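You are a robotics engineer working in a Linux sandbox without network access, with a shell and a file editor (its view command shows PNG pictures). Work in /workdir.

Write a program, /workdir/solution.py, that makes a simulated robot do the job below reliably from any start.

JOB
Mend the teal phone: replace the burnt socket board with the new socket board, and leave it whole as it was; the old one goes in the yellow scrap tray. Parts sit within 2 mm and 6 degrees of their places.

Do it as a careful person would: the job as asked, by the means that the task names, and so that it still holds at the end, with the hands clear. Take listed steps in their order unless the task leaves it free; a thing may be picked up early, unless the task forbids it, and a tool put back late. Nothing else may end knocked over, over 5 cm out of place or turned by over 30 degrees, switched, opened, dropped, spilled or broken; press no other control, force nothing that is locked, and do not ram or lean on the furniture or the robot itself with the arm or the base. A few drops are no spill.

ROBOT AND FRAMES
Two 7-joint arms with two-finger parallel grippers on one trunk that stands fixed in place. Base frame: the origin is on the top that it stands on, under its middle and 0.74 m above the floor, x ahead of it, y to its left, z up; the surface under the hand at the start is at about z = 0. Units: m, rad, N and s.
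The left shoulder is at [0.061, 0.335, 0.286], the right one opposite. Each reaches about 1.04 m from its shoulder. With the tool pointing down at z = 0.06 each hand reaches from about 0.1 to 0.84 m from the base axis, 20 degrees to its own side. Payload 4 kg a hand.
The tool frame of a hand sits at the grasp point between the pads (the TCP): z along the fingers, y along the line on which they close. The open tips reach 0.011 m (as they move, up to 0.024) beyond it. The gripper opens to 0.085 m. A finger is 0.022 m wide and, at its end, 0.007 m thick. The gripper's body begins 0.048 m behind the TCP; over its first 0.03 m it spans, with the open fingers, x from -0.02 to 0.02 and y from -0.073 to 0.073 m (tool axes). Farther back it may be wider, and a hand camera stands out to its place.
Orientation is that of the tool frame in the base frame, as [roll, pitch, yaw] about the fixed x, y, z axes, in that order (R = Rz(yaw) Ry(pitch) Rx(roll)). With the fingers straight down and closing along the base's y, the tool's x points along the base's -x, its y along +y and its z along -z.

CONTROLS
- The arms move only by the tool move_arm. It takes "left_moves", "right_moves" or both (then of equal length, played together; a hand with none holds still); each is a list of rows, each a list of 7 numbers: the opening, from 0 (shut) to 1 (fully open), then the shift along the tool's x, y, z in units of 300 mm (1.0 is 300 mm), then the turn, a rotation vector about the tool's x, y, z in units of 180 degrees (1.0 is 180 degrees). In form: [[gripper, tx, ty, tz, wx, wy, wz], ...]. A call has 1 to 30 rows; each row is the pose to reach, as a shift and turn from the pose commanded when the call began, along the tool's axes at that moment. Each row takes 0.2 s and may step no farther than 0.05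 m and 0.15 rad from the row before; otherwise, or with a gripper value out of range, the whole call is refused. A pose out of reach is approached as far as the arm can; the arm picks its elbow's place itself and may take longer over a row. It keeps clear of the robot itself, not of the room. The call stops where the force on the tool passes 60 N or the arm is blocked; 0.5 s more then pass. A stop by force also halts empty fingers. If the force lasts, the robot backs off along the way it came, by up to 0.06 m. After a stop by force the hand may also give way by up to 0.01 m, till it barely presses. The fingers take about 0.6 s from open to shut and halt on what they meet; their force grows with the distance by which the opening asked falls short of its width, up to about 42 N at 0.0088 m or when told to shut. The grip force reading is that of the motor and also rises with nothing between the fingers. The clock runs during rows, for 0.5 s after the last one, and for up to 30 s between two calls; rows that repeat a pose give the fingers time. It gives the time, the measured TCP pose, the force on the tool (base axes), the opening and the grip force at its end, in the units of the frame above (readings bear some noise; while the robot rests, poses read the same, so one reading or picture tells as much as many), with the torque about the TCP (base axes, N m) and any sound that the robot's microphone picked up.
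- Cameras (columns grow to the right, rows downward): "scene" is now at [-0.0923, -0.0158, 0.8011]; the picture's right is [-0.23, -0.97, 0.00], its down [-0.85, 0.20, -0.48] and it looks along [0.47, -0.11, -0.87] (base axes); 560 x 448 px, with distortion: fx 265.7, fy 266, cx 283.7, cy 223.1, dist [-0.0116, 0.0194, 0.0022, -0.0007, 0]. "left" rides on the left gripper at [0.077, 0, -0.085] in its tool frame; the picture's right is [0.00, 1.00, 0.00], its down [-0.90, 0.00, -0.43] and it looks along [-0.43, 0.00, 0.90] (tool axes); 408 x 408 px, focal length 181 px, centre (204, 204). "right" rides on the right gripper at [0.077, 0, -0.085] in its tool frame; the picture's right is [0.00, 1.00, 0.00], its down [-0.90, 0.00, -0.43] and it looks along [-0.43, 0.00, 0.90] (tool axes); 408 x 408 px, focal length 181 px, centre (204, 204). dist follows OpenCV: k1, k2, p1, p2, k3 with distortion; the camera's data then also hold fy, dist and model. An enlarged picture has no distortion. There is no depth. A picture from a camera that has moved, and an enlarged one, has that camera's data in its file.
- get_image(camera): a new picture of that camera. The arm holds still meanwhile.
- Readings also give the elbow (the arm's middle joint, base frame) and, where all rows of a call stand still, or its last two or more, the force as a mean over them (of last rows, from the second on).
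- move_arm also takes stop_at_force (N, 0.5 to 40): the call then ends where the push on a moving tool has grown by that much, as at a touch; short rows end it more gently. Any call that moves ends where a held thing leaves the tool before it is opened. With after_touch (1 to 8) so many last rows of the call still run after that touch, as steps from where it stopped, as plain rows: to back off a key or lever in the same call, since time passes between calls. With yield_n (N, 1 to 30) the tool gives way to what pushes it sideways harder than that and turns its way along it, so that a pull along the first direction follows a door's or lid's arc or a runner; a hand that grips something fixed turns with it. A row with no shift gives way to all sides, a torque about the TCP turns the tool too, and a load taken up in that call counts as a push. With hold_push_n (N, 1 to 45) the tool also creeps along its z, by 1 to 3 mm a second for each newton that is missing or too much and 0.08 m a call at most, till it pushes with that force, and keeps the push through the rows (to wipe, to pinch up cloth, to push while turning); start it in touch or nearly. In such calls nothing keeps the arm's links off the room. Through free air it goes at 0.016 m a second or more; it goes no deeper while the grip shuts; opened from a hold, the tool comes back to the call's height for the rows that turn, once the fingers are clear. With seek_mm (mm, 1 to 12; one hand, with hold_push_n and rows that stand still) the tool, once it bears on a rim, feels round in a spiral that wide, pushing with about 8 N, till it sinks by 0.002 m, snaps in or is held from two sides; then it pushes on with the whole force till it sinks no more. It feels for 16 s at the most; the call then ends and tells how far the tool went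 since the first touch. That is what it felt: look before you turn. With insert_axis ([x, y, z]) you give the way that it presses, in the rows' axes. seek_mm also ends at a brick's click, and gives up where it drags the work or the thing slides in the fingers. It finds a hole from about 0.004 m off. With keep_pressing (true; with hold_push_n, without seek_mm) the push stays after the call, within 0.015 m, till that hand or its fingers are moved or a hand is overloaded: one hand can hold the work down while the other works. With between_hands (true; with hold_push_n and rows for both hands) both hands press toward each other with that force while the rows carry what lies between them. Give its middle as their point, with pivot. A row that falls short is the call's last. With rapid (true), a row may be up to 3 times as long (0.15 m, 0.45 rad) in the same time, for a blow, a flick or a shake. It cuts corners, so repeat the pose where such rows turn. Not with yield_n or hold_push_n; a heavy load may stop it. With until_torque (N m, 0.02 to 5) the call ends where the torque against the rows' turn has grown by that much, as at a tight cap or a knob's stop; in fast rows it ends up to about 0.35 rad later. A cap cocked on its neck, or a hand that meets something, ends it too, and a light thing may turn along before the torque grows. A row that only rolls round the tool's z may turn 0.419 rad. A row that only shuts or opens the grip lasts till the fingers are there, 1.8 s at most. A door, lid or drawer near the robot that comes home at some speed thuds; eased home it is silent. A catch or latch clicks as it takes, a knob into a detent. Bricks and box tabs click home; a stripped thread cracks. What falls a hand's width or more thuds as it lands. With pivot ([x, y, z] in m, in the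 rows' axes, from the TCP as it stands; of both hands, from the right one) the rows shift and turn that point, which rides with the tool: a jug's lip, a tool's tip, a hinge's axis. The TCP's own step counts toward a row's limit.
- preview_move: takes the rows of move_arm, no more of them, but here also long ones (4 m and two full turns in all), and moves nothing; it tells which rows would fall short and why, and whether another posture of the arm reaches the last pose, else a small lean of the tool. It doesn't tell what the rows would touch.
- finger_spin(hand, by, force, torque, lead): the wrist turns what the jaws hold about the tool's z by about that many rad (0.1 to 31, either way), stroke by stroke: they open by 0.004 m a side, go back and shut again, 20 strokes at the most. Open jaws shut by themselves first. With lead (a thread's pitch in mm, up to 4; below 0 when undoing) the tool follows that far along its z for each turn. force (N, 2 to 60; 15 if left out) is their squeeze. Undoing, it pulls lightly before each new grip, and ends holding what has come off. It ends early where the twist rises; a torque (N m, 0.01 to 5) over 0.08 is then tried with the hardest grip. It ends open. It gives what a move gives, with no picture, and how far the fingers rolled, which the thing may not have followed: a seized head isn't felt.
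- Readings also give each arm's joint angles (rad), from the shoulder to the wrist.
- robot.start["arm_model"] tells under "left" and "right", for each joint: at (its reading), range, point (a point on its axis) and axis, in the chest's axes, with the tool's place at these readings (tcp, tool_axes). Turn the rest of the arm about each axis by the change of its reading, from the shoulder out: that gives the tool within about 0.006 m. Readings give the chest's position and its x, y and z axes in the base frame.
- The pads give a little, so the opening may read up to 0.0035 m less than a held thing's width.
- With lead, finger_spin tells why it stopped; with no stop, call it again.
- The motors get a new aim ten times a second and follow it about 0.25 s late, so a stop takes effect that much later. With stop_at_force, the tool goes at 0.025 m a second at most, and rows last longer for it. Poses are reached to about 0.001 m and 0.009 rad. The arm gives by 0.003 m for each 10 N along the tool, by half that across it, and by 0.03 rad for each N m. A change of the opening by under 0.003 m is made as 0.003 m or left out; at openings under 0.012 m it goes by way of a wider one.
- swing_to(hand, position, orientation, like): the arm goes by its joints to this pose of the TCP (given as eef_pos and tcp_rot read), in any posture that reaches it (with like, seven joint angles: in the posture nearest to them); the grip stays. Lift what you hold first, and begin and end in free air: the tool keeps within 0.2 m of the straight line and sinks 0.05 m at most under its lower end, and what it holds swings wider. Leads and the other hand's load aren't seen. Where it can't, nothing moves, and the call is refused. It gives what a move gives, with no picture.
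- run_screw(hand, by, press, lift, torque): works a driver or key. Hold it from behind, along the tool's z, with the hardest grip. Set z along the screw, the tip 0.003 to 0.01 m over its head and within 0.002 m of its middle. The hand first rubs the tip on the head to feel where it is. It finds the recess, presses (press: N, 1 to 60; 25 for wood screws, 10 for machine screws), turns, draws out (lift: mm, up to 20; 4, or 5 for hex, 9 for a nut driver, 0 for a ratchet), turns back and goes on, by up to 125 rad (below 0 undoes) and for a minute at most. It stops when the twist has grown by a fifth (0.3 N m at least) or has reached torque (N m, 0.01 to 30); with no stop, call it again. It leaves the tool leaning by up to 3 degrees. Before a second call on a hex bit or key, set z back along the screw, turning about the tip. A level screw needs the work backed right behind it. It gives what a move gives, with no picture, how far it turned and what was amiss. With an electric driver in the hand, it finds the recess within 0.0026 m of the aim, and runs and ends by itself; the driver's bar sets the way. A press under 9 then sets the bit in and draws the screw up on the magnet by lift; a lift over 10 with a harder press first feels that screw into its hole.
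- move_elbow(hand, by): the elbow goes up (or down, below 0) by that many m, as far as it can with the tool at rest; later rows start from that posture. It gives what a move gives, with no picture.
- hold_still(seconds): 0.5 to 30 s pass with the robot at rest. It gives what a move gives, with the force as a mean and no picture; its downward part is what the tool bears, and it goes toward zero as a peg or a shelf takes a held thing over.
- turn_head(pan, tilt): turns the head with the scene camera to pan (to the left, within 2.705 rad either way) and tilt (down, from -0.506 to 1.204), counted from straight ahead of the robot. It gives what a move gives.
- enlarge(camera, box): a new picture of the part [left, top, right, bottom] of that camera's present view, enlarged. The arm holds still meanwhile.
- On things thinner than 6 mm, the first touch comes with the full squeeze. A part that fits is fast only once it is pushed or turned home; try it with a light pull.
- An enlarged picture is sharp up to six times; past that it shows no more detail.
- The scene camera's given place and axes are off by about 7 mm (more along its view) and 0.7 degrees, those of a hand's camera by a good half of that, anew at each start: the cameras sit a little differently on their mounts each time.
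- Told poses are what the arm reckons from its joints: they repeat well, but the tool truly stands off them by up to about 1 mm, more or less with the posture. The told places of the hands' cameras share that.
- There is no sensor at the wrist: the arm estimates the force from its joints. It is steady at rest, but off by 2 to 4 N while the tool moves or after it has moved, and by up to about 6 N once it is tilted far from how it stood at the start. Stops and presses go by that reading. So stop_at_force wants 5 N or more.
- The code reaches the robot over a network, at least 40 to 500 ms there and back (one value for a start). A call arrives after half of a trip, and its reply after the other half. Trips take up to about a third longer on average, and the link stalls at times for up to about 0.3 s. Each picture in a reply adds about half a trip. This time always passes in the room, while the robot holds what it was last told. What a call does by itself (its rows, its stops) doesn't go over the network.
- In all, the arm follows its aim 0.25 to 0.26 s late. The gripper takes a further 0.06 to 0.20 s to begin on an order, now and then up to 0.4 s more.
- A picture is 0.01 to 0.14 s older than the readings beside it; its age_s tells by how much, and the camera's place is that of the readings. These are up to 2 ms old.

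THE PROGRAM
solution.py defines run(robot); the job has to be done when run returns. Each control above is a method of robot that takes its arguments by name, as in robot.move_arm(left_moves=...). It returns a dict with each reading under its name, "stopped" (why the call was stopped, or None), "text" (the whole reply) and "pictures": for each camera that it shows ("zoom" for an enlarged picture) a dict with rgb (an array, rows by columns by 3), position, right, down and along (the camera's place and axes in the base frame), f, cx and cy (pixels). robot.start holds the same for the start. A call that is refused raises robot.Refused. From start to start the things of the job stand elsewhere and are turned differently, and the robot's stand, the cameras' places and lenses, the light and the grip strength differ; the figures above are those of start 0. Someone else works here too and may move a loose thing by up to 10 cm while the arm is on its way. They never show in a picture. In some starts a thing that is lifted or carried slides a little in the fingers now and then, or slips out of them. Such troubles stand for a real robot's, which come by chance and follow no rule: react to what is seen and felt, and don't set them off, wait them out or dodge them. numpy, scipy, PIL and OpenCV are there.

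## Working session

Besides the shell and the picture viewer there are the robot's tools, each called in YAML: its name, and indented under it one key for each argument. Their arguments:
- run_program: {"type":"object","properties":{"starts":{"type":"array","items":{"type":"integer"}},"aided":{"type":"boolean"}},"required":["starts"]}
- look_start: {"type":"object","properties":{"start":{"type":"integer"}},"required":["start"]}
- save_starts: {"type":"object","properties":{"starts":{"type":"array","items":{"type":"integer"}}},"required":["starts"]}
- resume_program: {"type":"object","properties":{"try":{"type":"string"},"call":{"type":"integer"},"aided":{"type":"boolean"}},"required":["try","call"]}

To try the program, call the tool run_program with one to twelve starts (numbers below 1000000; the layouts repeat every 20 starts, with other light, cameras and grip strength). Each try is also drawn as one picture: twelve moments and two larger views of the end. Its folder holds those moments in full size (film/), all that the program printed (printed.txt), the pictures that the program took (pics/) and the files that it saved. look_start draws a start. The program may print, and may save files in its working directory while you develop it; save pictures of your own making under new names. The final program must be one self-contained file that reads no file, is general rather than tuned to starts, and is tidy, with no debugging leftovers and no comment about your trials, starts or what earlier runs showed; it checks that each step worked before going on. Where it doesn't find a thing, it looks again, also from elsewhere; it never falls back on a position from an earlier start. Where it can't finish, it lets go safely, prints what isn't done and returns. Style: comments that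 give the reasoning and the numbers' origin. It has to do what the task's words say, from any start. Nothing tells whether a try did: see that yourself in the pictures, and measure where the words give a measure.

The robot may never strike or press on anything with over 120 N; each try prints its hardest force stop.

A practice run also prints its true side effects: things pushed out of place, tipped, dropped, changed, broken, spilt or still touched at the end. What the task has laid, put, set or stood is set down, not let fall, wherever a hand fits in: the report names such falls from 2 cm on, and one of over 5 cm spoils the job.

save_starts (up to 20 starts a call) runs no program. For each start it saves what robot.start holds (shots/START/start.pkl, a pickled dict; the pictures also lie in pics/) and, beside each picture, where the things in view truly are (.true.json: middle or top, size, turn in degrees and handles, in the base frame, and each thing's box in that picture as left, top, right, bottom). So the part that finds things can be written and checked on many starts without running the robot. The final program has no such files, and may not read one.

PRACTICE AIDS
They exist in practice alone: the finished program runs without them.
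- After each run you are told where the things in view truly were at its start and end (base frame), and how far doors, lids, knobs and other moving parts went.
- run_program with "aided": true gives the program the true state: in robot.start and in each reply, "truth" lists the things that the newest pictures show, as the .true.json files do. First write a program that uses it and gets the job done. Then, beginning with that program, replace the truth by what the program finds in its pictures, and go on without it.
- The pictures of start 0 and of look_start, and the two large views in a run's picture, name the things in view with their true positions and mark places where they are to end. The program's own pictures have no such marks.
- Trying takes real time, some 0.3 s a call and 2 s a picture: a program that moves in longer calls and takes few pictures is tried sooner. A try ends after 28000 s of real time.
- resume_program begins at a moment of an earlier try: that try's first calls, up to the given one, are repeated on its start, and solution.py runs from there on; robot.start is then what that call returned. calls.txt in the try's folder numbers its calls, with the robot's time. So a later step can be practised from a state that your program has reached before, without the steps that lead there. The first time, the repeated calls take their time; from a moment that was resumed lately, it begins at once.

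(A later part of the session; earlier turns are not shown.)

View /workdir/runs/023_start20/film.png

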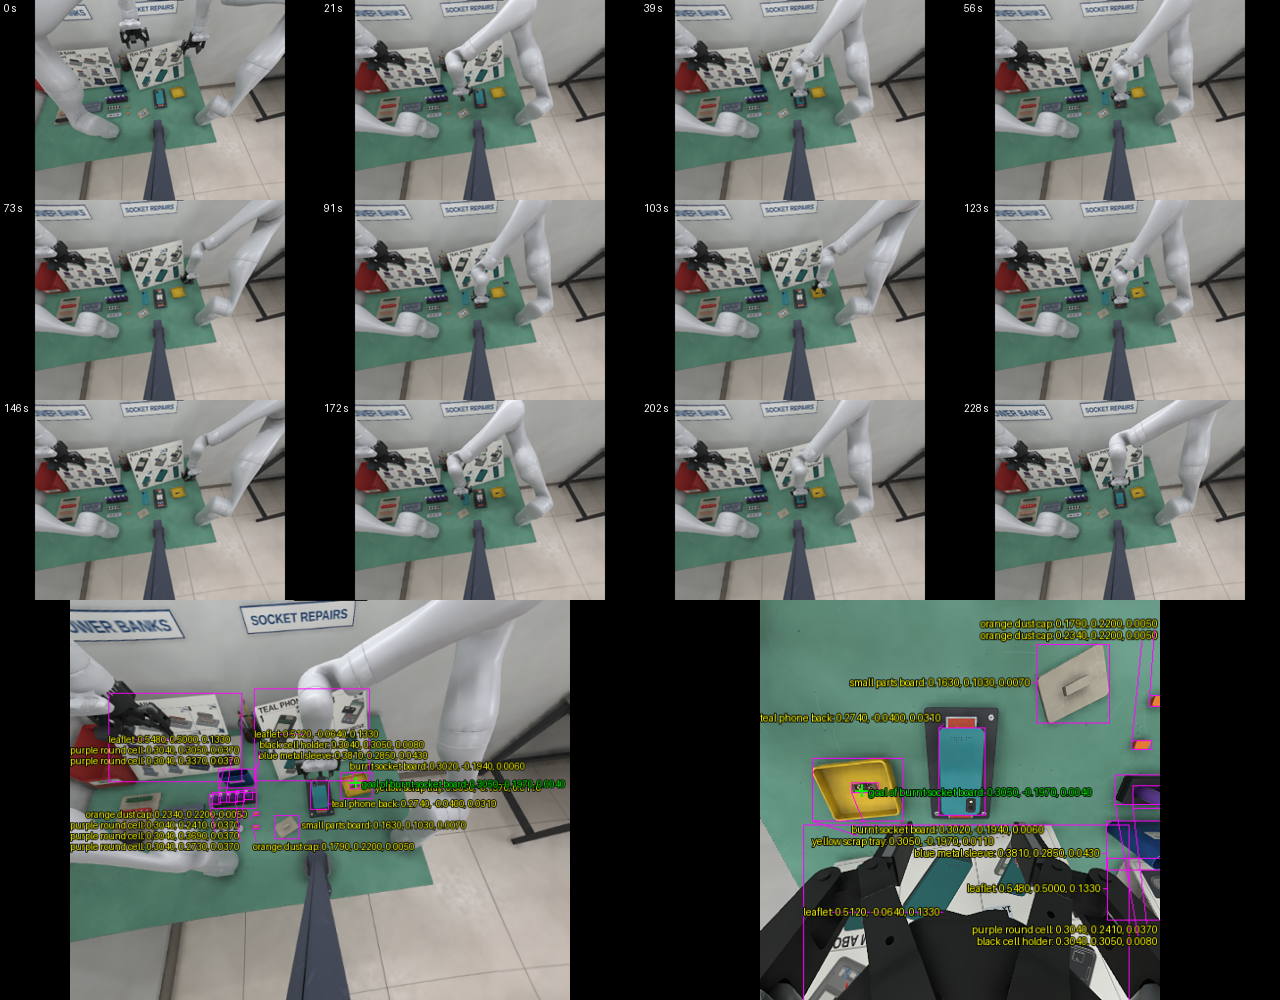

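run_program:
  starts: [24,25,26,27,28,29,30,31,32,33,34,35]

```text
start 24: the program ran to its end; ended at 311 s after 207 calls; force stops 0; side effects: none; picture: runs/024_start24/film.png
truly, at the start (base frame, m): new socket board middle [0.128, 0.075, 0.015], turned -122.0 degrees; teal phone back middle [0.274, -0.04, 0.031], turned -90.0 degrees; yellow scrap tray top [0.215, -0.232, 0.004], turned -99.0 degrees; pencil middle [0.599, 0.236, 0.089], turned -9.0 degrees; pen middle [0.613, 0.208, 0.075], turned 49.0 degrees; leaflet middle [0.528, -0.096, 0.133], turned -81.0 degrees; pen middle [0.639, 0.204, 0.075], turned 111.0 degrees; pencil middle [0.662, 0.225, 0.089], turned 170.0 degrees; blue metal sleeve middle [0.381, 0.285, 0.043], turned -90.0 degrees; marker pen middle [0.627, 0.247, 0.072], turned 37.0 degrees; purple round cell middle [0.304, 0.241, 0.037], turned -90.0 degrees; pot of pens middle [0.63, 0.231, 0.049], turned -70.0 degrees; purple round cell middle [0.304, 0.273, 0.037], turned -90.0 degrees; yellow scrap tray middle [0.215, -0.232, 0.011], turned -99.0 degrees; purple round cell middle [0.304, 0.305, 0.037], turned -90.0 degrees; purple round cell middle [0.304, 0.337, 0.037], turned -90.0 degrees
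truly, at the end (base frame, m): teal phone back middle [0.274, -0.04, 0.031], turned -90.0 degrees; burnt socket board middle [0.211, -0.23, 0.006], turned -55.0 degrees; yellow scrap tray top [0.215, -0.232, 0.004], turned -99.0 degrees; small parts board middle [0.128, 0.075, 0.007], turned -122.0 degrees; yellow scrap tray middle [0.215, -0.232, 0.011], turned -99.0 degrees; leaflet middle [0.528, -0.096, 0.133], turned -81.0 degrees; orange dust cap middle [0.234, 0.22, 0.005], turned -90.0 degrees; purple round cell middle [0.304, 0.241, 0.037], turned -90.0 degrees; purple round cell middle [0.304, 0.369, 0.037], turned -90.0 degrees; purple round cell middle [0.304, 0.337, 0.037], turned -90.0 degrees; orange dust cap middle [0.179, 0.22, 0.005], turned -90.0 degrees; blue metal sleeve middle [0.381, 0.285, 0.043], turned -90.0 degrees; purple round cell middle [0.304, 0.305, 0.037], turned -90.0 degrees; purple round cell middle [0.304, 0.273, 0.037], turned -90.0 degrees; leaflet middle [0.548, 0.5, 0.133], turned -90.0 degrees; black cell holder middle [0.304, 0.305, 0.008], turned -90.0 degrees
Trying again: the loudspeaker slipped out of the fingers.
Trying again: the fingers met something above the loudspeaker.
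Trying again: the fingers met something above the loudspeaker.
The phone is mended.

start 25: the program ran to its end; ended at 265 s after 203 calls; force stops 0; side effects: none; picture: runs/024_start25/film.png
truly, at the start (base frame, m): new socket board middle [0.178, 0.097, 0.015], turned -105.0 degrees; teal phone back middle [0.274, -0.04, 0.031], turned -90.0 degrees; yellow scrap tray top [0.287, -0.18, 0.004], turned -65.0 degrees; leaflet middle [0.485, -0.099, 0.133], turned -92.0 degrees; pencil middle [0.599, 0.236, 0.089], turned -9.0 degrees; pen middle [0.613, 0.208, 0.075], turned 49.0 degrees; blue metal sleeve middle [0.381, 0.285, 0.043], turned -90.0 degrees; pen middle [0.639, 0.204, 0.075], turned 111.0 degrees; purple round cell middle [0.304, 0.241, 0.037], turned -90.0 degrees; marker pen middle [0.627, 0.247, 0.072], turned 37.0 degrees; pencil middle [0.662, 0.225, 0.089], turned 170.0 degrees; purple round cell middle [0.304, 0.273, 0.037], turned -90.0 degrees; pen middle [0.649, 0.252, 0.075], turned -132.0 degrees; yellow scrap tray middle [0.287, -0.18, 0.011], turned -65.0 degrees; purple round cell middle [0.304, 0.305, 0.037], turned -90.0 degrees; pot of pens middle [0.63, 0.231, 0.049], turned -70.0 degrees
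truly, at the end (base frame, m): teal phone back middle [0.274, -0.04, 0.031], turned -90.0 degrees; burnt socket board middle [0.294, -0.176, 0.006], turned -64.0 degrees; yellow scrap tray top [0.287, -0.18, 0.004], turned -65.0 degrees; yellow scrap tray middle [0.287, -0.18, 0.011], turned -65.0 degrees; leaflet middle [0.485, -0.099, 0.133], turned -92.0 degrees; small parts board middle [0.178, 0.097, 0.007], turned -105.0 degrees; orange dust cap middle [0.234, 0.22, 0.005], turned -90.0 degrees; purple round cell middle [0.304, 0.241, 0.037], turned -90.0 degrees; purple round cell middle [0.304, 0.369, 0.037], turned -90.0 degrees; purple round cell middle [0.304, 0.337, 0.037], turned -90.0 degrees; orange dust cap middle [0.179, 0.22, 0.005], turned -90.0 degrees; blue metal sleeve middle [0.381, 0.285, 0.043], turned -90.0 degrees; purple round cell middle [0.304, 0.305, 0.037], turned -90.0 degrees; purple round cell middle [0.304, 0.273, 0.037], turned -90.0 degrees; leaflet middle [0.548, 0.5, 0.133], turned -90.0 degrees; black cell holder middle [0.304, 0.305, 0.008], turned -90.0 degrees
The phone is mended.

start 26: the program ran to its end; ended at 258 s after 164 calls; force stops 0; side effects: none; picture: runs/024_start26/film.png
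truly, at the start (base frame, m): new socket board middle [0.164, 0.06, 0.015], turned -80.0 degrees; teal phone back middle [0.274, -0.04, 0.031], turned -90.0 degrees; yellow scrap tray top [0.292, -0.238, 0.004], turned -83.0 degrees; pencil middle [0.599, 0.236, 0.089], turned -9.0 degrees; pen middle [0.613, 0.208, 0.075], turned 49.0 degrees; pen middle [0.639, 0.204, 0.075], turned 111.0 degrees; blue metal sleeve middle [0.381, 0.285, 0.043], turned -90.0 degrees; pencil middle [0.662, 0.225, 0.089], turned 170.0 degrees; marker pen middle [0.627, 0.247, 0.072], turned 37.0 degrees; purple round cell middle [0.304, 0.241, 0.037], turned -90.0 degrees; pen middle [0.649, 0.252, 0.075], turned -132.0 degrees; pot of pens middle [0.63, 0.231, 0.049], turned -70.0 degrees; purple round cell middle [0.304, 0.273, 0.037], turned -90.0 degrees; leaflet middle [0.554, -0.165, 0.133], turned -89.0 degrees; purple round cell middle [0.304, 0.305, 0.037], turned -90.0 degrees; yellow scrap tray middle [0.292, -0.238, 0.011], turned -83.0 degrees
truly, at the end (base frame, m): teal phone back middle [0.274, -0.04, 0.031], turned -90.0 degrees; burnt socket board middle [0.285, -0.25, 0.006], turned -69.0 degrees; yellow scrap tray top [0.292, -0.238, 0.004], turned -83.0 degrees; small parts board middle [0.164, 0.06, 0.007], turned -80.0 degrees; yellow scrap tray middle [0.292, -0.238, 0.011], turned -83.0 degrees; leaflet middle [0.554, -0.165, 0.133], turned -89.0 degrees; orange dust cap middle [0.234, 0.22, 0.005], turned -90.0 degrees; purple round cell middle [0.304, 0.241, 0.037], turned -90.0 degrees; purple round cell middle [0.304, 0.369, 0.037], turned -90.0 degrees; purple round cell middle [0.304, 0.337, 0.037], turned -90.0 degrees; orange dust cap middle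 [0.179, 0.22, 0.005], turned -90.0 degrees; blue metal sleeve middle [0.381, 0.285, 0.043], turned -90.0 degrees; purple round cell middle [0.304, 0.305, 0.037], turned -90.0 degrees; purple round cell middle [0.304, 0.273, 0.037], turned -90.0 degrees; leaflet middle [0.548, 0.5, 0.133], turned -90.0 degrees; black cell holder middle [0.304, 0.305, 0.008], turned -90.0 degrees
The phone is mended.

start 27: the program ran to its end; ended at 174 s after 154 calls; force stops 0; side effects: none; picture: runs/024_start27/film.png
truly, at the start (base frame, m): new socket board middle [0.199, 0.118, 0.015], turned -113.0 degrees; teal phone back middle [0.274, -0.04, 0.031], turned -90.0 degrees; yellow scrap tray top [0.18, -0.216, 0.004], turned -68.0 degrees; leaflet middle [0.483, -0.144, 0.133], turned -99.0 degrees; pencil middle [0.599, 0.236, 0.089], turned -9.0 degrees; pen middle [0.613, 0.208, 0.075], turned 49.0 degrees; pen middle [0.639, 0.204, 0.075], turned 111.0 degrees; blue metal sleeve middle [0.381, 0.285, 0.043], turned -90.0 degrees; pencil middle [0.662, 0.225, 0.089], turned 170.0 degrees; marker pen middle [0.627, 0.247, 0.072], turned 37.0 degrees; purple round cell middle [0.304, 0.241, 0.037], turned -90.0 degrees; pen middle [0.649, 0.252, 0.075], turned -132.0 degrees; purple round cell middle [0.304, 0.273, 0.037], turned -90.0 degrees; pot of pens middle [0.63, 0.231, 0.049], turned -70.0 degrees; purple round cell middle [0.304, 0.305, 0.037], turned -90.0 degrees; purple round cell middle [0.304, 0.337, 0.037], turned -90.0 degrees
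truly, at the end (base frame, m): new socket board middle [0.223, -0.04, 0.03], turned -90.0 degrees; teal phone back middle [0.274, -0.04, 0.031], turned -90.0 degrees; burnt socket board middle [0.178, -0.222, 0.006], turned -45.0 degrees; yellow scrap tray top [0.18, -0.216, 0.004], turned -68.0 degrees; leaflet middle [0.483, -0.144, 0.133], turned -99.0 degrees; small parts board middle [0.199, 0.118, 0.007], turned -113.0 degrees; yellow scrap tray middle [0.18, -0.216, 0.011], turned -68.0 degrees; orange dust cap middle [0.234, 0.22, 0.005], turned -90.0 degrees; purple round cell middle [0.304, 0.241, 0.037], turned -90.0 degrees; purple round cell middle [0.304, 0.369, 0.037], turned -90.0 degrees; purple round cell middle [0.304, 0.337, 0.037], turned -90.0 degrees; orange dust cap middle [0.179, 0.22, 0.005], turned -90.0 degrees; blue metal sleeve middle [0.381, 0.285, 0.043], turned -90.0 degrees; purple round cell middle [0.304, 0.305, 0.037], turned -90.0 degrees; purple round cell middle [0.304, 0.273, 0.037], turned -90.0 degrees; leaflet middle [0.548, 0.5, 0.133], turned -90.0 degrees
The phone is mended.

start 28: the program ran to its end; ended at 206 s after 156 calls; force stops 0; side effects: none; picture: runs/024_start28/film.png
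truly, at the start (base frame, m): new socket board middle [0.28, 0.093, 0.015], turned -83.0 degrees; teal phone back middle [0.324, -0.09, 0.031], turned -90.0 degrees; yellow scrap tray top [0.147, -0.094, 0.004], turned -107.0 degrees; blue metal sleeve middle [0.431, 0.235, 0.043], turned -90.0 degrees; purple round cell middle [0.354, 0.191, 0.037], turned -90.0 degrees; pencil middle [0.649, 0.186, 0.089], turned -9.0 degrees; purple round cell middle [0.354, 0.223, 0.037], turned -90.0 degrees; pen middle [0.663, 0.158, 0.075], turned 49.0 degrees; purple round cell middle [0.354, 0.255, 0.037], turned -90.0 degrees; purple round cell middle [0.354, 0.287, 0.037], turned -90.0 degrees; pen middle [0.689, 0.154, 0.075], turned 111.0 degrees; small parts board middle [0.28, 0.093, 0.007], turned -83.0 degrees; black cell holder middle [0.354, 0.255, 0.008], turned -90.0 degrees; marker pen middle [0.677, 0.197, 0.072], turned 37.0 degrees; orange dust cap middle [0.284, 0.17, 0.005], turned -90.0 degrees; pencil middle [0.712, 0.175, 0.089], turned 170.0 degrees
truly, at the end (base frame, m): new socket board middle [0.273, -0.09, 0.03], turned -89.0 degrees; teal phone back middle [0.324, -0.09, 0.031], turned -90.0 degrees; burnt socket board middle [0.145, -0.09, 0.006], turned -108.0 degrees; yellow scrap tray top [0.147, -0.094, 0.004], turned -107.0 degrees; yellow scrap tray middle [0.147, -0.094, 0.011], turned -107.0 degrees; small parts board middle [0.28, 0.093, 0.007], turned -83.0 degrees; leaflet middle [0.566, -0.181, 0.133], turned -89.0 degrees; orange dust cap middle [0.284, 0.17, 0.005], turned -90.0 degrees; purple round cell middle [0.354, 0.191, 0.037], turned -90.0 degrees; purple round cell middle [0.354, 0.319, 0.037], turned -90.0 degrees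; orange dust cap middle [0.229, 0.17, 0.005], turned -90.0 degrees; purple round cell middle [0.354, 0.287, 0.037], turned -90.0 degrees; purple round cell middle [0.354, 0.223, 0.037], turned -90.0 degrees; purple round cell middle [0.354, 0.255, 0.037], turned -90.0 degrees; steel assembly stand middle [0.314, 0.45, 0.009], turned -90.0 degrees; blue metal sleeve middle [0.431, 0.235, 0.043], turned -90.0 degrees
The phone is mended.

start 29: the program ran to its end; ended at 231 s after 158 calls; force stops 0; side effects: none; picture: runs/024_start29/film.png
truly, at the start (base frame, m): new socket board middle [0.218, 0.126, 0.015], turned -80.0 degrees; teal phone back middle [0.274, -0.04, 0.031], turned -90.0 degrees; yellow scrap tray top [0.22, -0.21, 0.004], turned -112.0 degrees; pen middle [0.613, 0.208, 0.075], turned 49.0 degrees; pencil middle [0.599, 0.236, 0.089], turned -9.0 degrees; pen middle [0.639, 0.204, 0.075], turned 111.0 degrees; pencil middle [0.662, 0.225, 0.089], turned 170.0 degrees; marker pen middle [0.627, 0.247, 0.072], turned 37.0 degrees; pen middle [0.649, 0.252, 0.075], turned -132.0 degrees; leaflet middle [0.511, -0.141, 0.133], turned -85.0 degrees; pot of pens middle [0.63, 0.231, 0.049], turned -70.0 degrees; blue metal sleeve middle [0.381, 0.285, 0.043], turned -90.0 degrees; purple round cell middle [0.304, 0.241, 0.037], turned -90.0 degrees; purple round cell middle [0.304, 0.273, 0.037], turned -90.0 degrees; purple round cell middle [0.304, 0.305, 0.037], turned -90.0 degrees; yellow scrap tray middle [0.22, -0.21, 0.011], turned -112.0 degrees
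truly, at the end (base frame, m): teal phone back middle [0.274, -0.04, 0.031], turned -90.0 degrees; burnt socket board middle [0.214, -0.217, 0.006], turned -52.0 degrees; yellow scrap tray top [0.22, -0.21, 0.004], turned -112.0 degrees; small parts board middle [0.218, 0.126, 0.007], turned -80.0 degrees; yellow scrap tray middle [0.22, -0.21, 0.011], turned -112.0 degrees; leaflet middle [0.511, -0.141, 0.133], turned -85.0 degrees; orange dust cap middle [0.234, 0.22, 0.005], turned -90.0 degrees; purple round cell middle [0.304, 0.241, 0.037], turned -90.0 degrees; purple round cell middle [0.304, 0.369, 0.037], turned -90.0 degrees; purple round cell middle [0.304, 0.337, 0.037], turned -90.0 degrees; orange dust cap middle [0.179, 0.22, 0.005], turned -90.0 degrees; blue metal sleeve middle [0.381, 0.285, 0.043], turned -90.0 degrees; purple round cell middle [0.304, 0.305, 0.037], turned -90.0 degrees; purple round cell middle [0.304, 0.273, 0.037], turned -90.0 degrees; leaflet middle [0.548, 0.5, 0.133], turned -90.0 degrees; black cell holder middle [0.304, 0.305, 0.008], turned -90.0 degrees
Trying again: the loudspeaker slipped out of the fingers.
The phone is mended.

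start 30: the program ran to its end; ended at 178 s after 152 calls; force stops 0; side effects: none; picture: runs/024_start30/film.png
truly, at the start (base frame, m): new socket board middle [0.38, 0.12, 0.015], turned -68.0 degrees; teal phone back middle [0.324, -0.04, 0.031], turned -90.0 degrees; yellow scrap tray top [0.172, 0.02, 0.004], turned 73.0 degrees; leaflet middle [0.55, -0.143, 0.133], turned -88.0 degrees; blue metal sleeve middle [0.431, 0.285, 0.043], turned -90.0 degrees; purple round cell middle [0.354, 0.241, 0.037], turned -90.0 degrees; purple round cell middle [0.354, 0.273, 0.037], turned -90.0 degrees; pencil middle [0.649, 0.236, 0.089], turned -9.0 degrees; small parts board middle [0.38, 0.12, 0.007], turned -68.0 degrees; purple round cell middle [0.354, 0.305, 0.037], turned -90.0 degrees; pen middle [0.663, 0.208, 0.075], turned 49.0 degrees; purple round cell middle [0.354, 0.337, 0.037], turned -90.0 degrees; pen middle [0.689, 0.204, 0.075], turned 111.0 degrees; orange dust cap middle [0.284, 0.22, 0.005], turned -90.0 degrees; black cell holder middle [0.354, 0.305, 0.008], turned -90.0 degrees; marker pen middle [0.677, 0.247, 0.072], turned 37.0 degrees
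truly, at the end (base frame, m): new socket board middle [0.273, -0.04, 0.03], turned -90.0 degrees; teal phone back middle [0.324, -0.04, 0.031], turned -90.0 degrees; burnt socket board middle [0.177, 0.024, 0.006], turned -106.0 degrees; yellow scrap tray top [0.172, 0.02, 0.004], turned 73.0 degrees; yellow scrap tray middle [0.172, 0.02, 0.011], turned 73.0 degrees; small parts board middle [0.38, 0.12, 0.007], turned -68.0 degrees; leaflet middle [0.55, -0.143, 0.133], turned -88.0 degrees; orange dust cap middle [0.284, 0.22, 0.005], turned -90.0 degrees; purple round cell middle [0.354, 0.369, 0.037], turned -90.0 degrees; purple round cell middle [0.354, 0.241, 0.037], turned -90.0 degrees; purple round cell middle [0.354, 0.337, 0.037], turned -90.0 degrees; orange dust cap middle [0.229, 0.22, 0.005], turned -90.0 degrees; purple round cell middle [0.354, 0.305, 0.037], turned -90.0 degrees; blue metal sleeve middle [0.431, 0.285, 0.043], turned -90.0 degrees; purple round cell middle [0.354, 0.273, 0.037], turned -90.0 degrees; white cell spacer middle [0.284, 0.325, 0.011], turned -90.0 degrees
The phone is mended.

start 31: the program ran to its end; ended at 260 s after 177 calls; force stops 0; side effects: none; picture: runs/024_start31/film.png
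truly, at the start (base frame, m): new socket board middle [0.258, 0.036, 0.015], turned -109.0 degrees; teal phone back middle [0.324, -0.09, 0.031], turned -90.0 degrees; yellow scrap tray top [0.279, -0.288, 0.004], turned -53.0 degrees; leaflet middle [0.542, -0.103, 0.133], turned -94.0 degrees; yellow scrap tray middle [0.279, -0.288, 0.011], turned -53.0 degrees; pencil middle [0.649, 0.186, 0.089], turned -9.0 degrees; pen middle [0.663, 0.158, 0.075], turned 49.0 degrees; purple round cell middle [0.354, 0.191, 0.037], turned -90.0 degrees; pen middle [0.689, 0.154, 0.075], turned 111.0 degrees; blue metal sleeve middle [0.431, 0.235, 0.043], turned -90.0 degrees; pencil middle [0.712, 0.175, 0.089], turned 170.0 degrees; purple round cell middle [0.354, 0.223, 0.037], turned -90.0 degrees; marker pen middle [0.677, 0.197, 0.072], turned 37.0 degrees; small parts board middle [0.258, 0.036, 0.007], turned -109.0 degrees; purple round cell middle [0.354, 0.255, 0.037], turned -90.0 degrees; pot of pens middle [0.68, 0.181, 0.049], turned -70.0 degrees
truly, at the end (base frame, m): new socket board middle [0.273, -0.09, 0.03], turned -90.0 degrees; teal phone back middle [0.324, -0.09, 0.031], turned -90.0 degrees; burnt socket board middle [0.269, -0.293, 0.006], turned -79.0 degrees; yellow scrap tray top [0.279, -0.288, 0.004], turned -53.0 degrees; small parts board middle [0.258, 0.036, 0.007], turned -109.0 degrees; leaflet middle [0.542, -0.103, 0.133], turned -94.0 degrees; yellow scrap tray middle [0.279, -0.288, 0.011], turned -53.0 degrees; orange dust cap middle [0.284, 0.17, 0.005], turned -90.0 degrees; purple round cell middle [0.354, 0.191, 0.037], turned -90.0 degrees; purple round cell middle [0.354, 0.319, 0.037], turned -90.0 degrees; orange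 dust cap middle [0.229, 0.17, 0.005], turned -90.0 degrees; purple round cell middle [0.354, 0.287, 0.037], turned -90.0 degrees; purple round cell middle [0.354, 0.255, 0.037], turned -90.0 degrees; purple round cell middle [0.354, 0.223, 0.037], turned -90.0 degrees; steel assembly stand middle [0.314, 0.45, 0.009], turned -90.0 degrees; blue metal sleeve middle [0.431, 0.235, 0.043], turned -90.0 degrees
Trying again: the fingers missed the loudspeaker.
The phone is mended.

start 32: the program ran to its end; ended at 235 s after 171 calls; force stops 0; side effects: none; picture: runs/024_start32/film.png
truly, at the start (base frame, m): new socket board middle [0.324, 0.094, 0.015], turned -65.0 degrees; teal phone back middle [0.324, -0.09, 0.031], turned -90.0 degrees; yellow scrap tray top [0.11, -0.106, 0.004], turned -87.0 degrees; leaflet middle [0.586, -0.103, 0.133], turned -92.0 degrees; pencil middle [0.649, 0.186, 0.089], turned -9.0 degrees; pen middle [0.663, 0.158, 0.075], turned 49.0 degrees; blue metal sleeve middle [0.431, 0.235, 0.043], turned -90.0 degrees; purple round cell middle [0.354, 0.191, 0.037], turned -90.0 degrees; purple round cell middle [0.354, 0.223, 0.037], turned -90.0 degrees; pen middle [0.689, 0.154, 0.075], turned 111.0 degrees; small parts board middle [0.324, 0.094, 0.007], turned -65.0 degrees; pencil middle [0.712, 0.175, 0.089], turned 170.0 degrees; marker pen middle [0.677, 0.197, 0.072], turned 37.0 degrees; purple round cell middle [0.354, 0.255, 0.037], turned -90.0 degrees; purple round cell middle [0.354, 0.287, 0.037], turned -90.0 degrees; pot of pens middle [0.68, 0.181, 0.049], turned -70.0 degrees
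truly, at the end (base frame, m): new socket board middle [0.273, -0.09, 0.03], turned -90.0 degrees; teal phone back middle [0.324, -0.09, 0.031], turned -90.0 degrees; burnt socket board middle [0.106, -0.116, 0.006], turned -13.0 degrees; yellow scrap tray top [0.109, -0.106, 0.004], turned -87.0 degrees; small parts board middle [0.324, 0.094, 0.007], turned -65.0 degrees; leaflet middle [0.586, -0.103, 0.133], turned -92.0 degrees; yellow scrap tray middle [0.109, -0.106, 0.011], turned -87.0 degrees; orange dust cap middle [0.284, 0.17, 0.005], turned -90.0 degrees; purple round cell middle [0.354, 0.191, 0.037], turned -90.0 degrees; purple round cell middle [0.354, 0.319, 0.037], turned -90.0 degrees; orange dust cap middle [0.229, 0.17, 0.005], turned -90.0 degrees; purple round cell middle [0.354, 0.287, 0.037], turned -90.0 degrees; purple round cell middle [0.354, 0.223, 0.037], turned -90.0 degrees; purple round cell middle [0.354, 0.255, 0.037], turned -90.0 degrees; steel assembly stand middle [0.314, 0.45, 0.009], turned -90.0 degrees; blue metal sleeve middle [0.431, 0.235, 0.043], turned -90.0 degrees
Trying again: the phone back sits askew in the fingers.
The phone is mended.

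start 33: the program ran to its end; ended at 220 s after 151 calls; force stops 0; side effects: none; picture: runs/024_start33/film.png
truly, at the start (base frame, m): new socket board middle [0.23, 0.126, 0.015], turned -60.0 degrees; teal phone back middle [0.274, -0.04, 0.031], turned -90.0 degrees; yellow scrap tray top [0.28, -0.213, 0.004], turned -122.0 degrees; leaflet middle [0.488, -0.108, 0.133], turned -86.0 degrees; yellow scrap tray middle [0.28, -0.213, 0.011], turned -122.0 degrees; purple round cell middle [0.304, 0.241, 0.037], turned -90.0 degrees; blue metal sleeve middle [0.381, 0.285, 0.043], turned -90.0 degrees; purple round cell middle [0.304, 0.273, 0.037], turned -90.0 degrees; pencil middle [0.599, 0.236, 0.089], turned -9.0 degrees; small parts board middle [0.23, 0.126, 0.007], turned -60.0 degrees; pen middle [0.613, 0.208, 0.075], turned 49.0 degrees; purple round cell middle [0.304, 0.305, 0.037], turned -90.0 degrees; orange dust cap middle [0.234, 0.22, 0.005], turned -90.0 degrees; pen middle [0.639, 0.204, 0.075], turned 111.0 degrees; purple round cell middle [0.304, 0.337, 0.037], turned -90.0 degrees; pencil middle [0.662, 0.225, 0.089], turned 170.0 degrees
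truly, at the end (base frame, m): new socket board middle [0.223, -0.04, 0.03], turned -90.0 degrees; teal phone back middle [0.274, -0.04, 0.031], turned -90.0 degrees; burnt socket board middle [0.275, -0.223, 0.006], turned -63.0 degrees; yellow scrap tray top [0.28, -0.213, 0.004], turned -122.0 degrees; leaflet middle [0.488, -0.108, 0.133], turned -86.0 degrees; yellow scrap tray middle [0.28, -0.213, 0.011], turned -122.0 degrees; small parts board middle [0.23, 0.126, 0.007], turned -60.0 degrees; orange dust cap middle [0.234, 0.22, 0.005], turned -90.0 degrees; purple round cell middle [0.304, 0.241, 0.037], turned -90.0 degrees; purple round cell middle [0.304, 0.369, 0.037], turned -90.0 degrees; purple round cell middle [0.304, 0.337, 0.037], turned -90.0 degrees; orange dust cap middle [0.179, 0.22, 0.005], turned -90.0 degrees; blue metal sleeve middle [0.381, 0.285, 0.043], turned -90.0 degrees; purple round cell middle [0.304, 0.305, 0.037], turned -90.0 degrees; purple round cell middle [0.304, 0.273, 0.037], turned -90.0 degrees; leaflet middle [0.548, 0.5, 0.133], turned -90.0 degrees
The phone is mended.

start 34: the program ran to its end; ended at 256 s after 179 calls; force stops 0; side effects: none; picture: runs/024_start34/film.png
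truly, at the start (base frame, m): new socket board middle [0.358, 0.105, 0.015], turned -71.0 degrees; teal phone back middle [0.324, -0.04, 0.031], turned -90.0 degrees; yellow scrap tray top [0.292, -0.2, 0.004], turned -71.0 degrees; small parts board middle [0.358, 0.105, 0.007], turned -71.0 degrees; purple round cell middle [0.354, 0.241, 0.037], turned -90.0 degrees; leaflet middle [0.61, -0.146, 0.133], turned -89.0 degrees; pencil middle [0.649, 0.236, 0.089], turned -9.0 degrees; blue metal sleeve middle [0.431, 0.285, 0.043], turned -90.0 degrees; pen middle [0.663, 0.208, 0.075], turned 49.0 degrees; purple round cell middle [0.354, 0.273, 0.037], turned -90.0 degrees; pen middle [0.689, 0.204, 0.075], turned 111.0 degrees; purple round cell middle [0.354, 0.305, 0.037], turned -90.0 degrees; marker pen middle [0.677, 0.247, 0.072], turned 37.0 degrees; pencil middle [0.712, 0.225, 0.089], turned 170.0 degrees; orange dust cap middle [0.284, 0.22, 0.005], turned -90.0 degrees; purple round cell middle [0.354, 0.337, 0.037], turned -90.0 degrees
truly, at the end (base frame, m): new socket board middle [0.273, -0.04, 0.03], turned -91.0 degrees; teal phone back middle [0.324, -0.04, 0.031], turned -90.0 degrees; burnt socket board middle [0.29, -0.201, 0.006], turned -70.0 degrees; yellow scrap tray top [0.292, -0.2, 0.004], turned -71.0 degrees; small parts board middle [0.358, 0.105, 0.007], turned -71.0 degrees; yellow scrap tray middle [0.292, -0.2, 0.011], turned -71.0 degrees; leaflet middle [0.61, -0.146, 0.133], turned -89.0 degrees; purple round cell middle [0.354, 0.369, 0.037], turned -90.0 degrees; orange dust cap middle [0.284, 0.22, 0.005], turned -90.0 degrees; purple round cell middle [0.354, 0.241, 0.037], turned -90.0 degrees; purple round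 cell middle [0.354, 0.337, 0.037], turned -90.0 degrees; orange dust cap middle [0.229, 0.22, 0.005], turned -90.0 degrees; purple round cell middle [0.354, 0.305, 0.037], turned -90.0 degrees; blue metal sleeve middle [0.431, 0.285, 0.043], turned -90.0 degrees; purple round cell middle [0.354, 0.273, 0.037], turned -90.0 degrees; white cell spacer middle [0.284, 0.325, 0.011], turned -90.0 degrees
The phone is mended.

start 35: the program ran to its end; ended at 210 s after 152 calls; force stops 0; side effects: none; picture: runs/024_start35/film.png
truly, at the start (base frame, m): new socket board middle [0.218, 0.09, 0.015], turned -98.0 degrees; teal phone back middle [0.274, -0.04, 0.031], turned -90.0 degrees; yellow scrap tray top [0.336, -0.193, 0.004], turned -71.0 degrees; pencil middle [0.599, 0.236, 0.089], turned -9.0 degrees; leaflet middle [0.564, -0.1, 0.133], turned -88.0 degrees; pen middle [0.613, 0.208, 0.075], turned 49.0 degrees; pen middle [0.639, 0.204, 0.075], turned 111.0 degrees; blue metal sleeve middle [0.381, 0.285, 0.043], turned -90.0 degrees; purple round cell middle [0.304, 0.241, 0.037], turned -90.0 degrees; pencil middle [0.662, 0.225, 0.089], turned 170.0 degrees; marker pen middle [0.627, 0.247, 0.072], turned 37.0 degrees; yellow scrap tray middle [0.336, -0.193, 0.011], turned -71.0 degrees; pen middle [0.649, 0.252, 0.075], turned -132.0 degrees; purple round cell middle [0.304, 0.273, 0.037], turned -90.0 degrees; pot of pens middle [0.63, 0.231, 0.049], turned -70.0 degrees; purple round cell middle [0.304, 0.305, 0.037], turned -90.0 degrees
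truly, at the end (base frame, m): new socket board middle [0.223, -0.04, 0.03], turned -90.0 degrees; teal phone back middle [0.274, -0.04, 0.031], turned -90.0 degrees; burnt socket board middle [0.334, -0.195, 0.006], turned -70.0 degrees; yellow scrap tray top [0.336, -0.193, 0.004], turned -71.0 degrees; small parts board middle [0.218, 0.09, 0.007], turned -98.0 degrees; yellow scrap tray middle [0.336, -0.193, 0.011], turned -71.0 degrees; leaflet middle [0.564, -0.1, 0.133], turned -88.0 degrees; orange dust cap middle [0.234, 0.22, 0.005], turned -90.0 degrees; purple round cell middle [0.304, 0.241, 0.037], turned -90.0 degrees; purple round cell middle [0.304, 0.369, 0.037], turned -90.0 degrees; purple round cell middle [0.304, 0.337, 0.037], turned -90.0 degrees; orange dust cap middle [0.179, 0.22, 0.005], turned -90.0 degrees; blue metal sleeve middle [0.381, 0.285, 0.043], turned -90.0 degrees; purple round cell middle [0.304, 0.305, 0.037], turned -90.0 degrees; purple round cell middle [0.304, 0.273, 0.037], turned -90.0 degrees; leaflet middle [0.548, 0.5, 0.133], turned -90.0 degrees
The phone is mended.
```

```bash
cd /workdir && grep -n '!!!!\|RECOG' runs/024_start*/log.txt | cut -c1-220; for s in 24 25 26 27 28 29 30 31 32 33 34 35; do echo $s $(grep -c 'PIC check_grip<check_grip<insert' runs/024_start$s/log.txt) $(grep -c 'PIC spot' runs/024_start$s/log.txt) $(grep -c 'PIC overlook' runs/024_start$s/log.txt) $(grep -c 'PIC calibrate' runs/024_start$s/log.txt) $(grep -c 'PIC scrap' runs/024_start$s/log.txt) $(grep -c 'snap' runs/024_start$s/log.txt); done
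```

```text
runs/024_start24/log.txt:175:!!!! the loudspeaker slipped out of the fingers
runs/024_start24/log.txt:190:    RECOG loudspeaker 1 [256.66 -92.86  35.14  -0.34   9.4   -5.21]
runs/024_start24/log.txt:221:    RECOG loudspeaker 0 [ 267.22 -103.84   10.8    12.47   -0.6     4.38]
runs/024_start24/log.txt:228:!!!! WIPE loudspeaker [ 267.38 -103.49   10.93   12.64   -0.37    4.41] start [267.38 -83.61] way [ -0.01 -20.  ] 0.0
runs/024_start24/log.txt:241:!!!! WIPE loudspeaker [ 267.99 -116.08    6.09   -0.      0.      3.45] start [ 267.99 -116.08] way [ 0.01 -8.92] 0.0
runs/024_start24/log.txt:257:!!!! the fingers met something above the loudspeaker
runs/024_start24/log.txt:269:!!!! the fingers met something above the loudspeaker
runs/024_start25/log.txt:90:!!!! WIPE loudspeaker [170.79 -94.59   6.14  -0.     0.    44.99] start [170.79 -83.57] way [ -0.01 -20.  ] 0.0
runs/024_start25/log.txt:176:!!!! WIPE loudspeaker [ 170.77 -115.04    6.18   -0.      0.     44.93] start [ 170.77 -115.04] way [10.65 19.67] 0.0
runs/024_start25/log.txt:189:!!!! WIPE loudspeaker [ 178.71 -100.47    6.16   -0.      0.     44.91] start [178.72 -83.41] way [ -0.01 -20.  ] 0.0
runs/024_start25/log.txt:202:!!!! WIPE loudspeaker [ 176.87 -120.51    6.17   -0.      0.     45.08] start [ 176.87 -120.51] way [12.67 21.08] 0.0
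runs/024_start25/log.txt:215:!!!! WIPE loudspeaker [ 185.32 -107.06    6.16   -0.      0.     45.78] start [185.32 -83.41] way [ -0.01 -20.  ] 0.0
runs/024_start25/log.txt:228:!!!! WIPE loudspeaker [ 185.13 -107.13    6.17   -0.      0.     45.77] start [185.14 -83.41] way [ -0.01 -20.  ] 0.0
runs/024_start26/log.txt:169:    RECOG loudspeaker 0 None
runs/024_start26/log.txt:194:    RECOG loudspeaker 0 [409.68  55.69   5.74  -0.28   0.52  -6.72]
runs/024_start29/log.txt:79:!!!! the loudspeaker slipped out of the fingers
runs/024_start29/log.txt:94:    RECOG loudspeaker 0 [ 312.36 -132.04    6.39    0.17   -0.18   43.45]
runs/024_start31/log.txt:165:!!!! the fingers missed the loudspeaker
runs/024_start31/log.txt:181:    RECOG loudspeaker 0 None
runs/024_start31/log.txt:206:    RECOG loudspeaker 0 [150.58   0.8    6.5   -0.25  -0.23  -6.02]
runs/024_start31/log.txt:214:!!!! WIPE loudspeaker [150.08   0.81   7.16  -0.     0.    -5.91] start [150.08   0.81] way [20.91 -0.94] 0.0
runs/024_start32/log.txt:230:!!!! the phone back sits askew in the fingers
runs/024_start34/log.txt:170:    RECOG loudspeaker 0 None
runs/024_start34/log.txt:195:    RECOG loudspeaker 0 [127.25 -13.89   6.09  -0.29   0.18  -1.22]
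runs/024_start34/log.txt:203:!!!! WIPE loudspeaker [127.27 -13.75   6.13  -0.     0.    -1.16] start [127.27 -13.75] way [43.73 -0.27] 0.0
runs/024_start34/log.txt:223:    RECOG loudspeaker 0 [170.13 -14.94   6.13  -0.31   0.25  -1.1 ]
24 3 22 6 3 1 2
25 3 21 3 3 1 2
26 3 16 6 3 1 2
27 3 15 3 3 1 2
28 3 15 3 3 1 2
29 4 16 3 3 1 2
30 3 15 3 3 1 2
31 3 18 6 3 1 2
32 4 16 3 3 1 2
33 3 15 3 3 1 2
34 3 18 6 3 1 2
35 3 15 3 3 1 2
```

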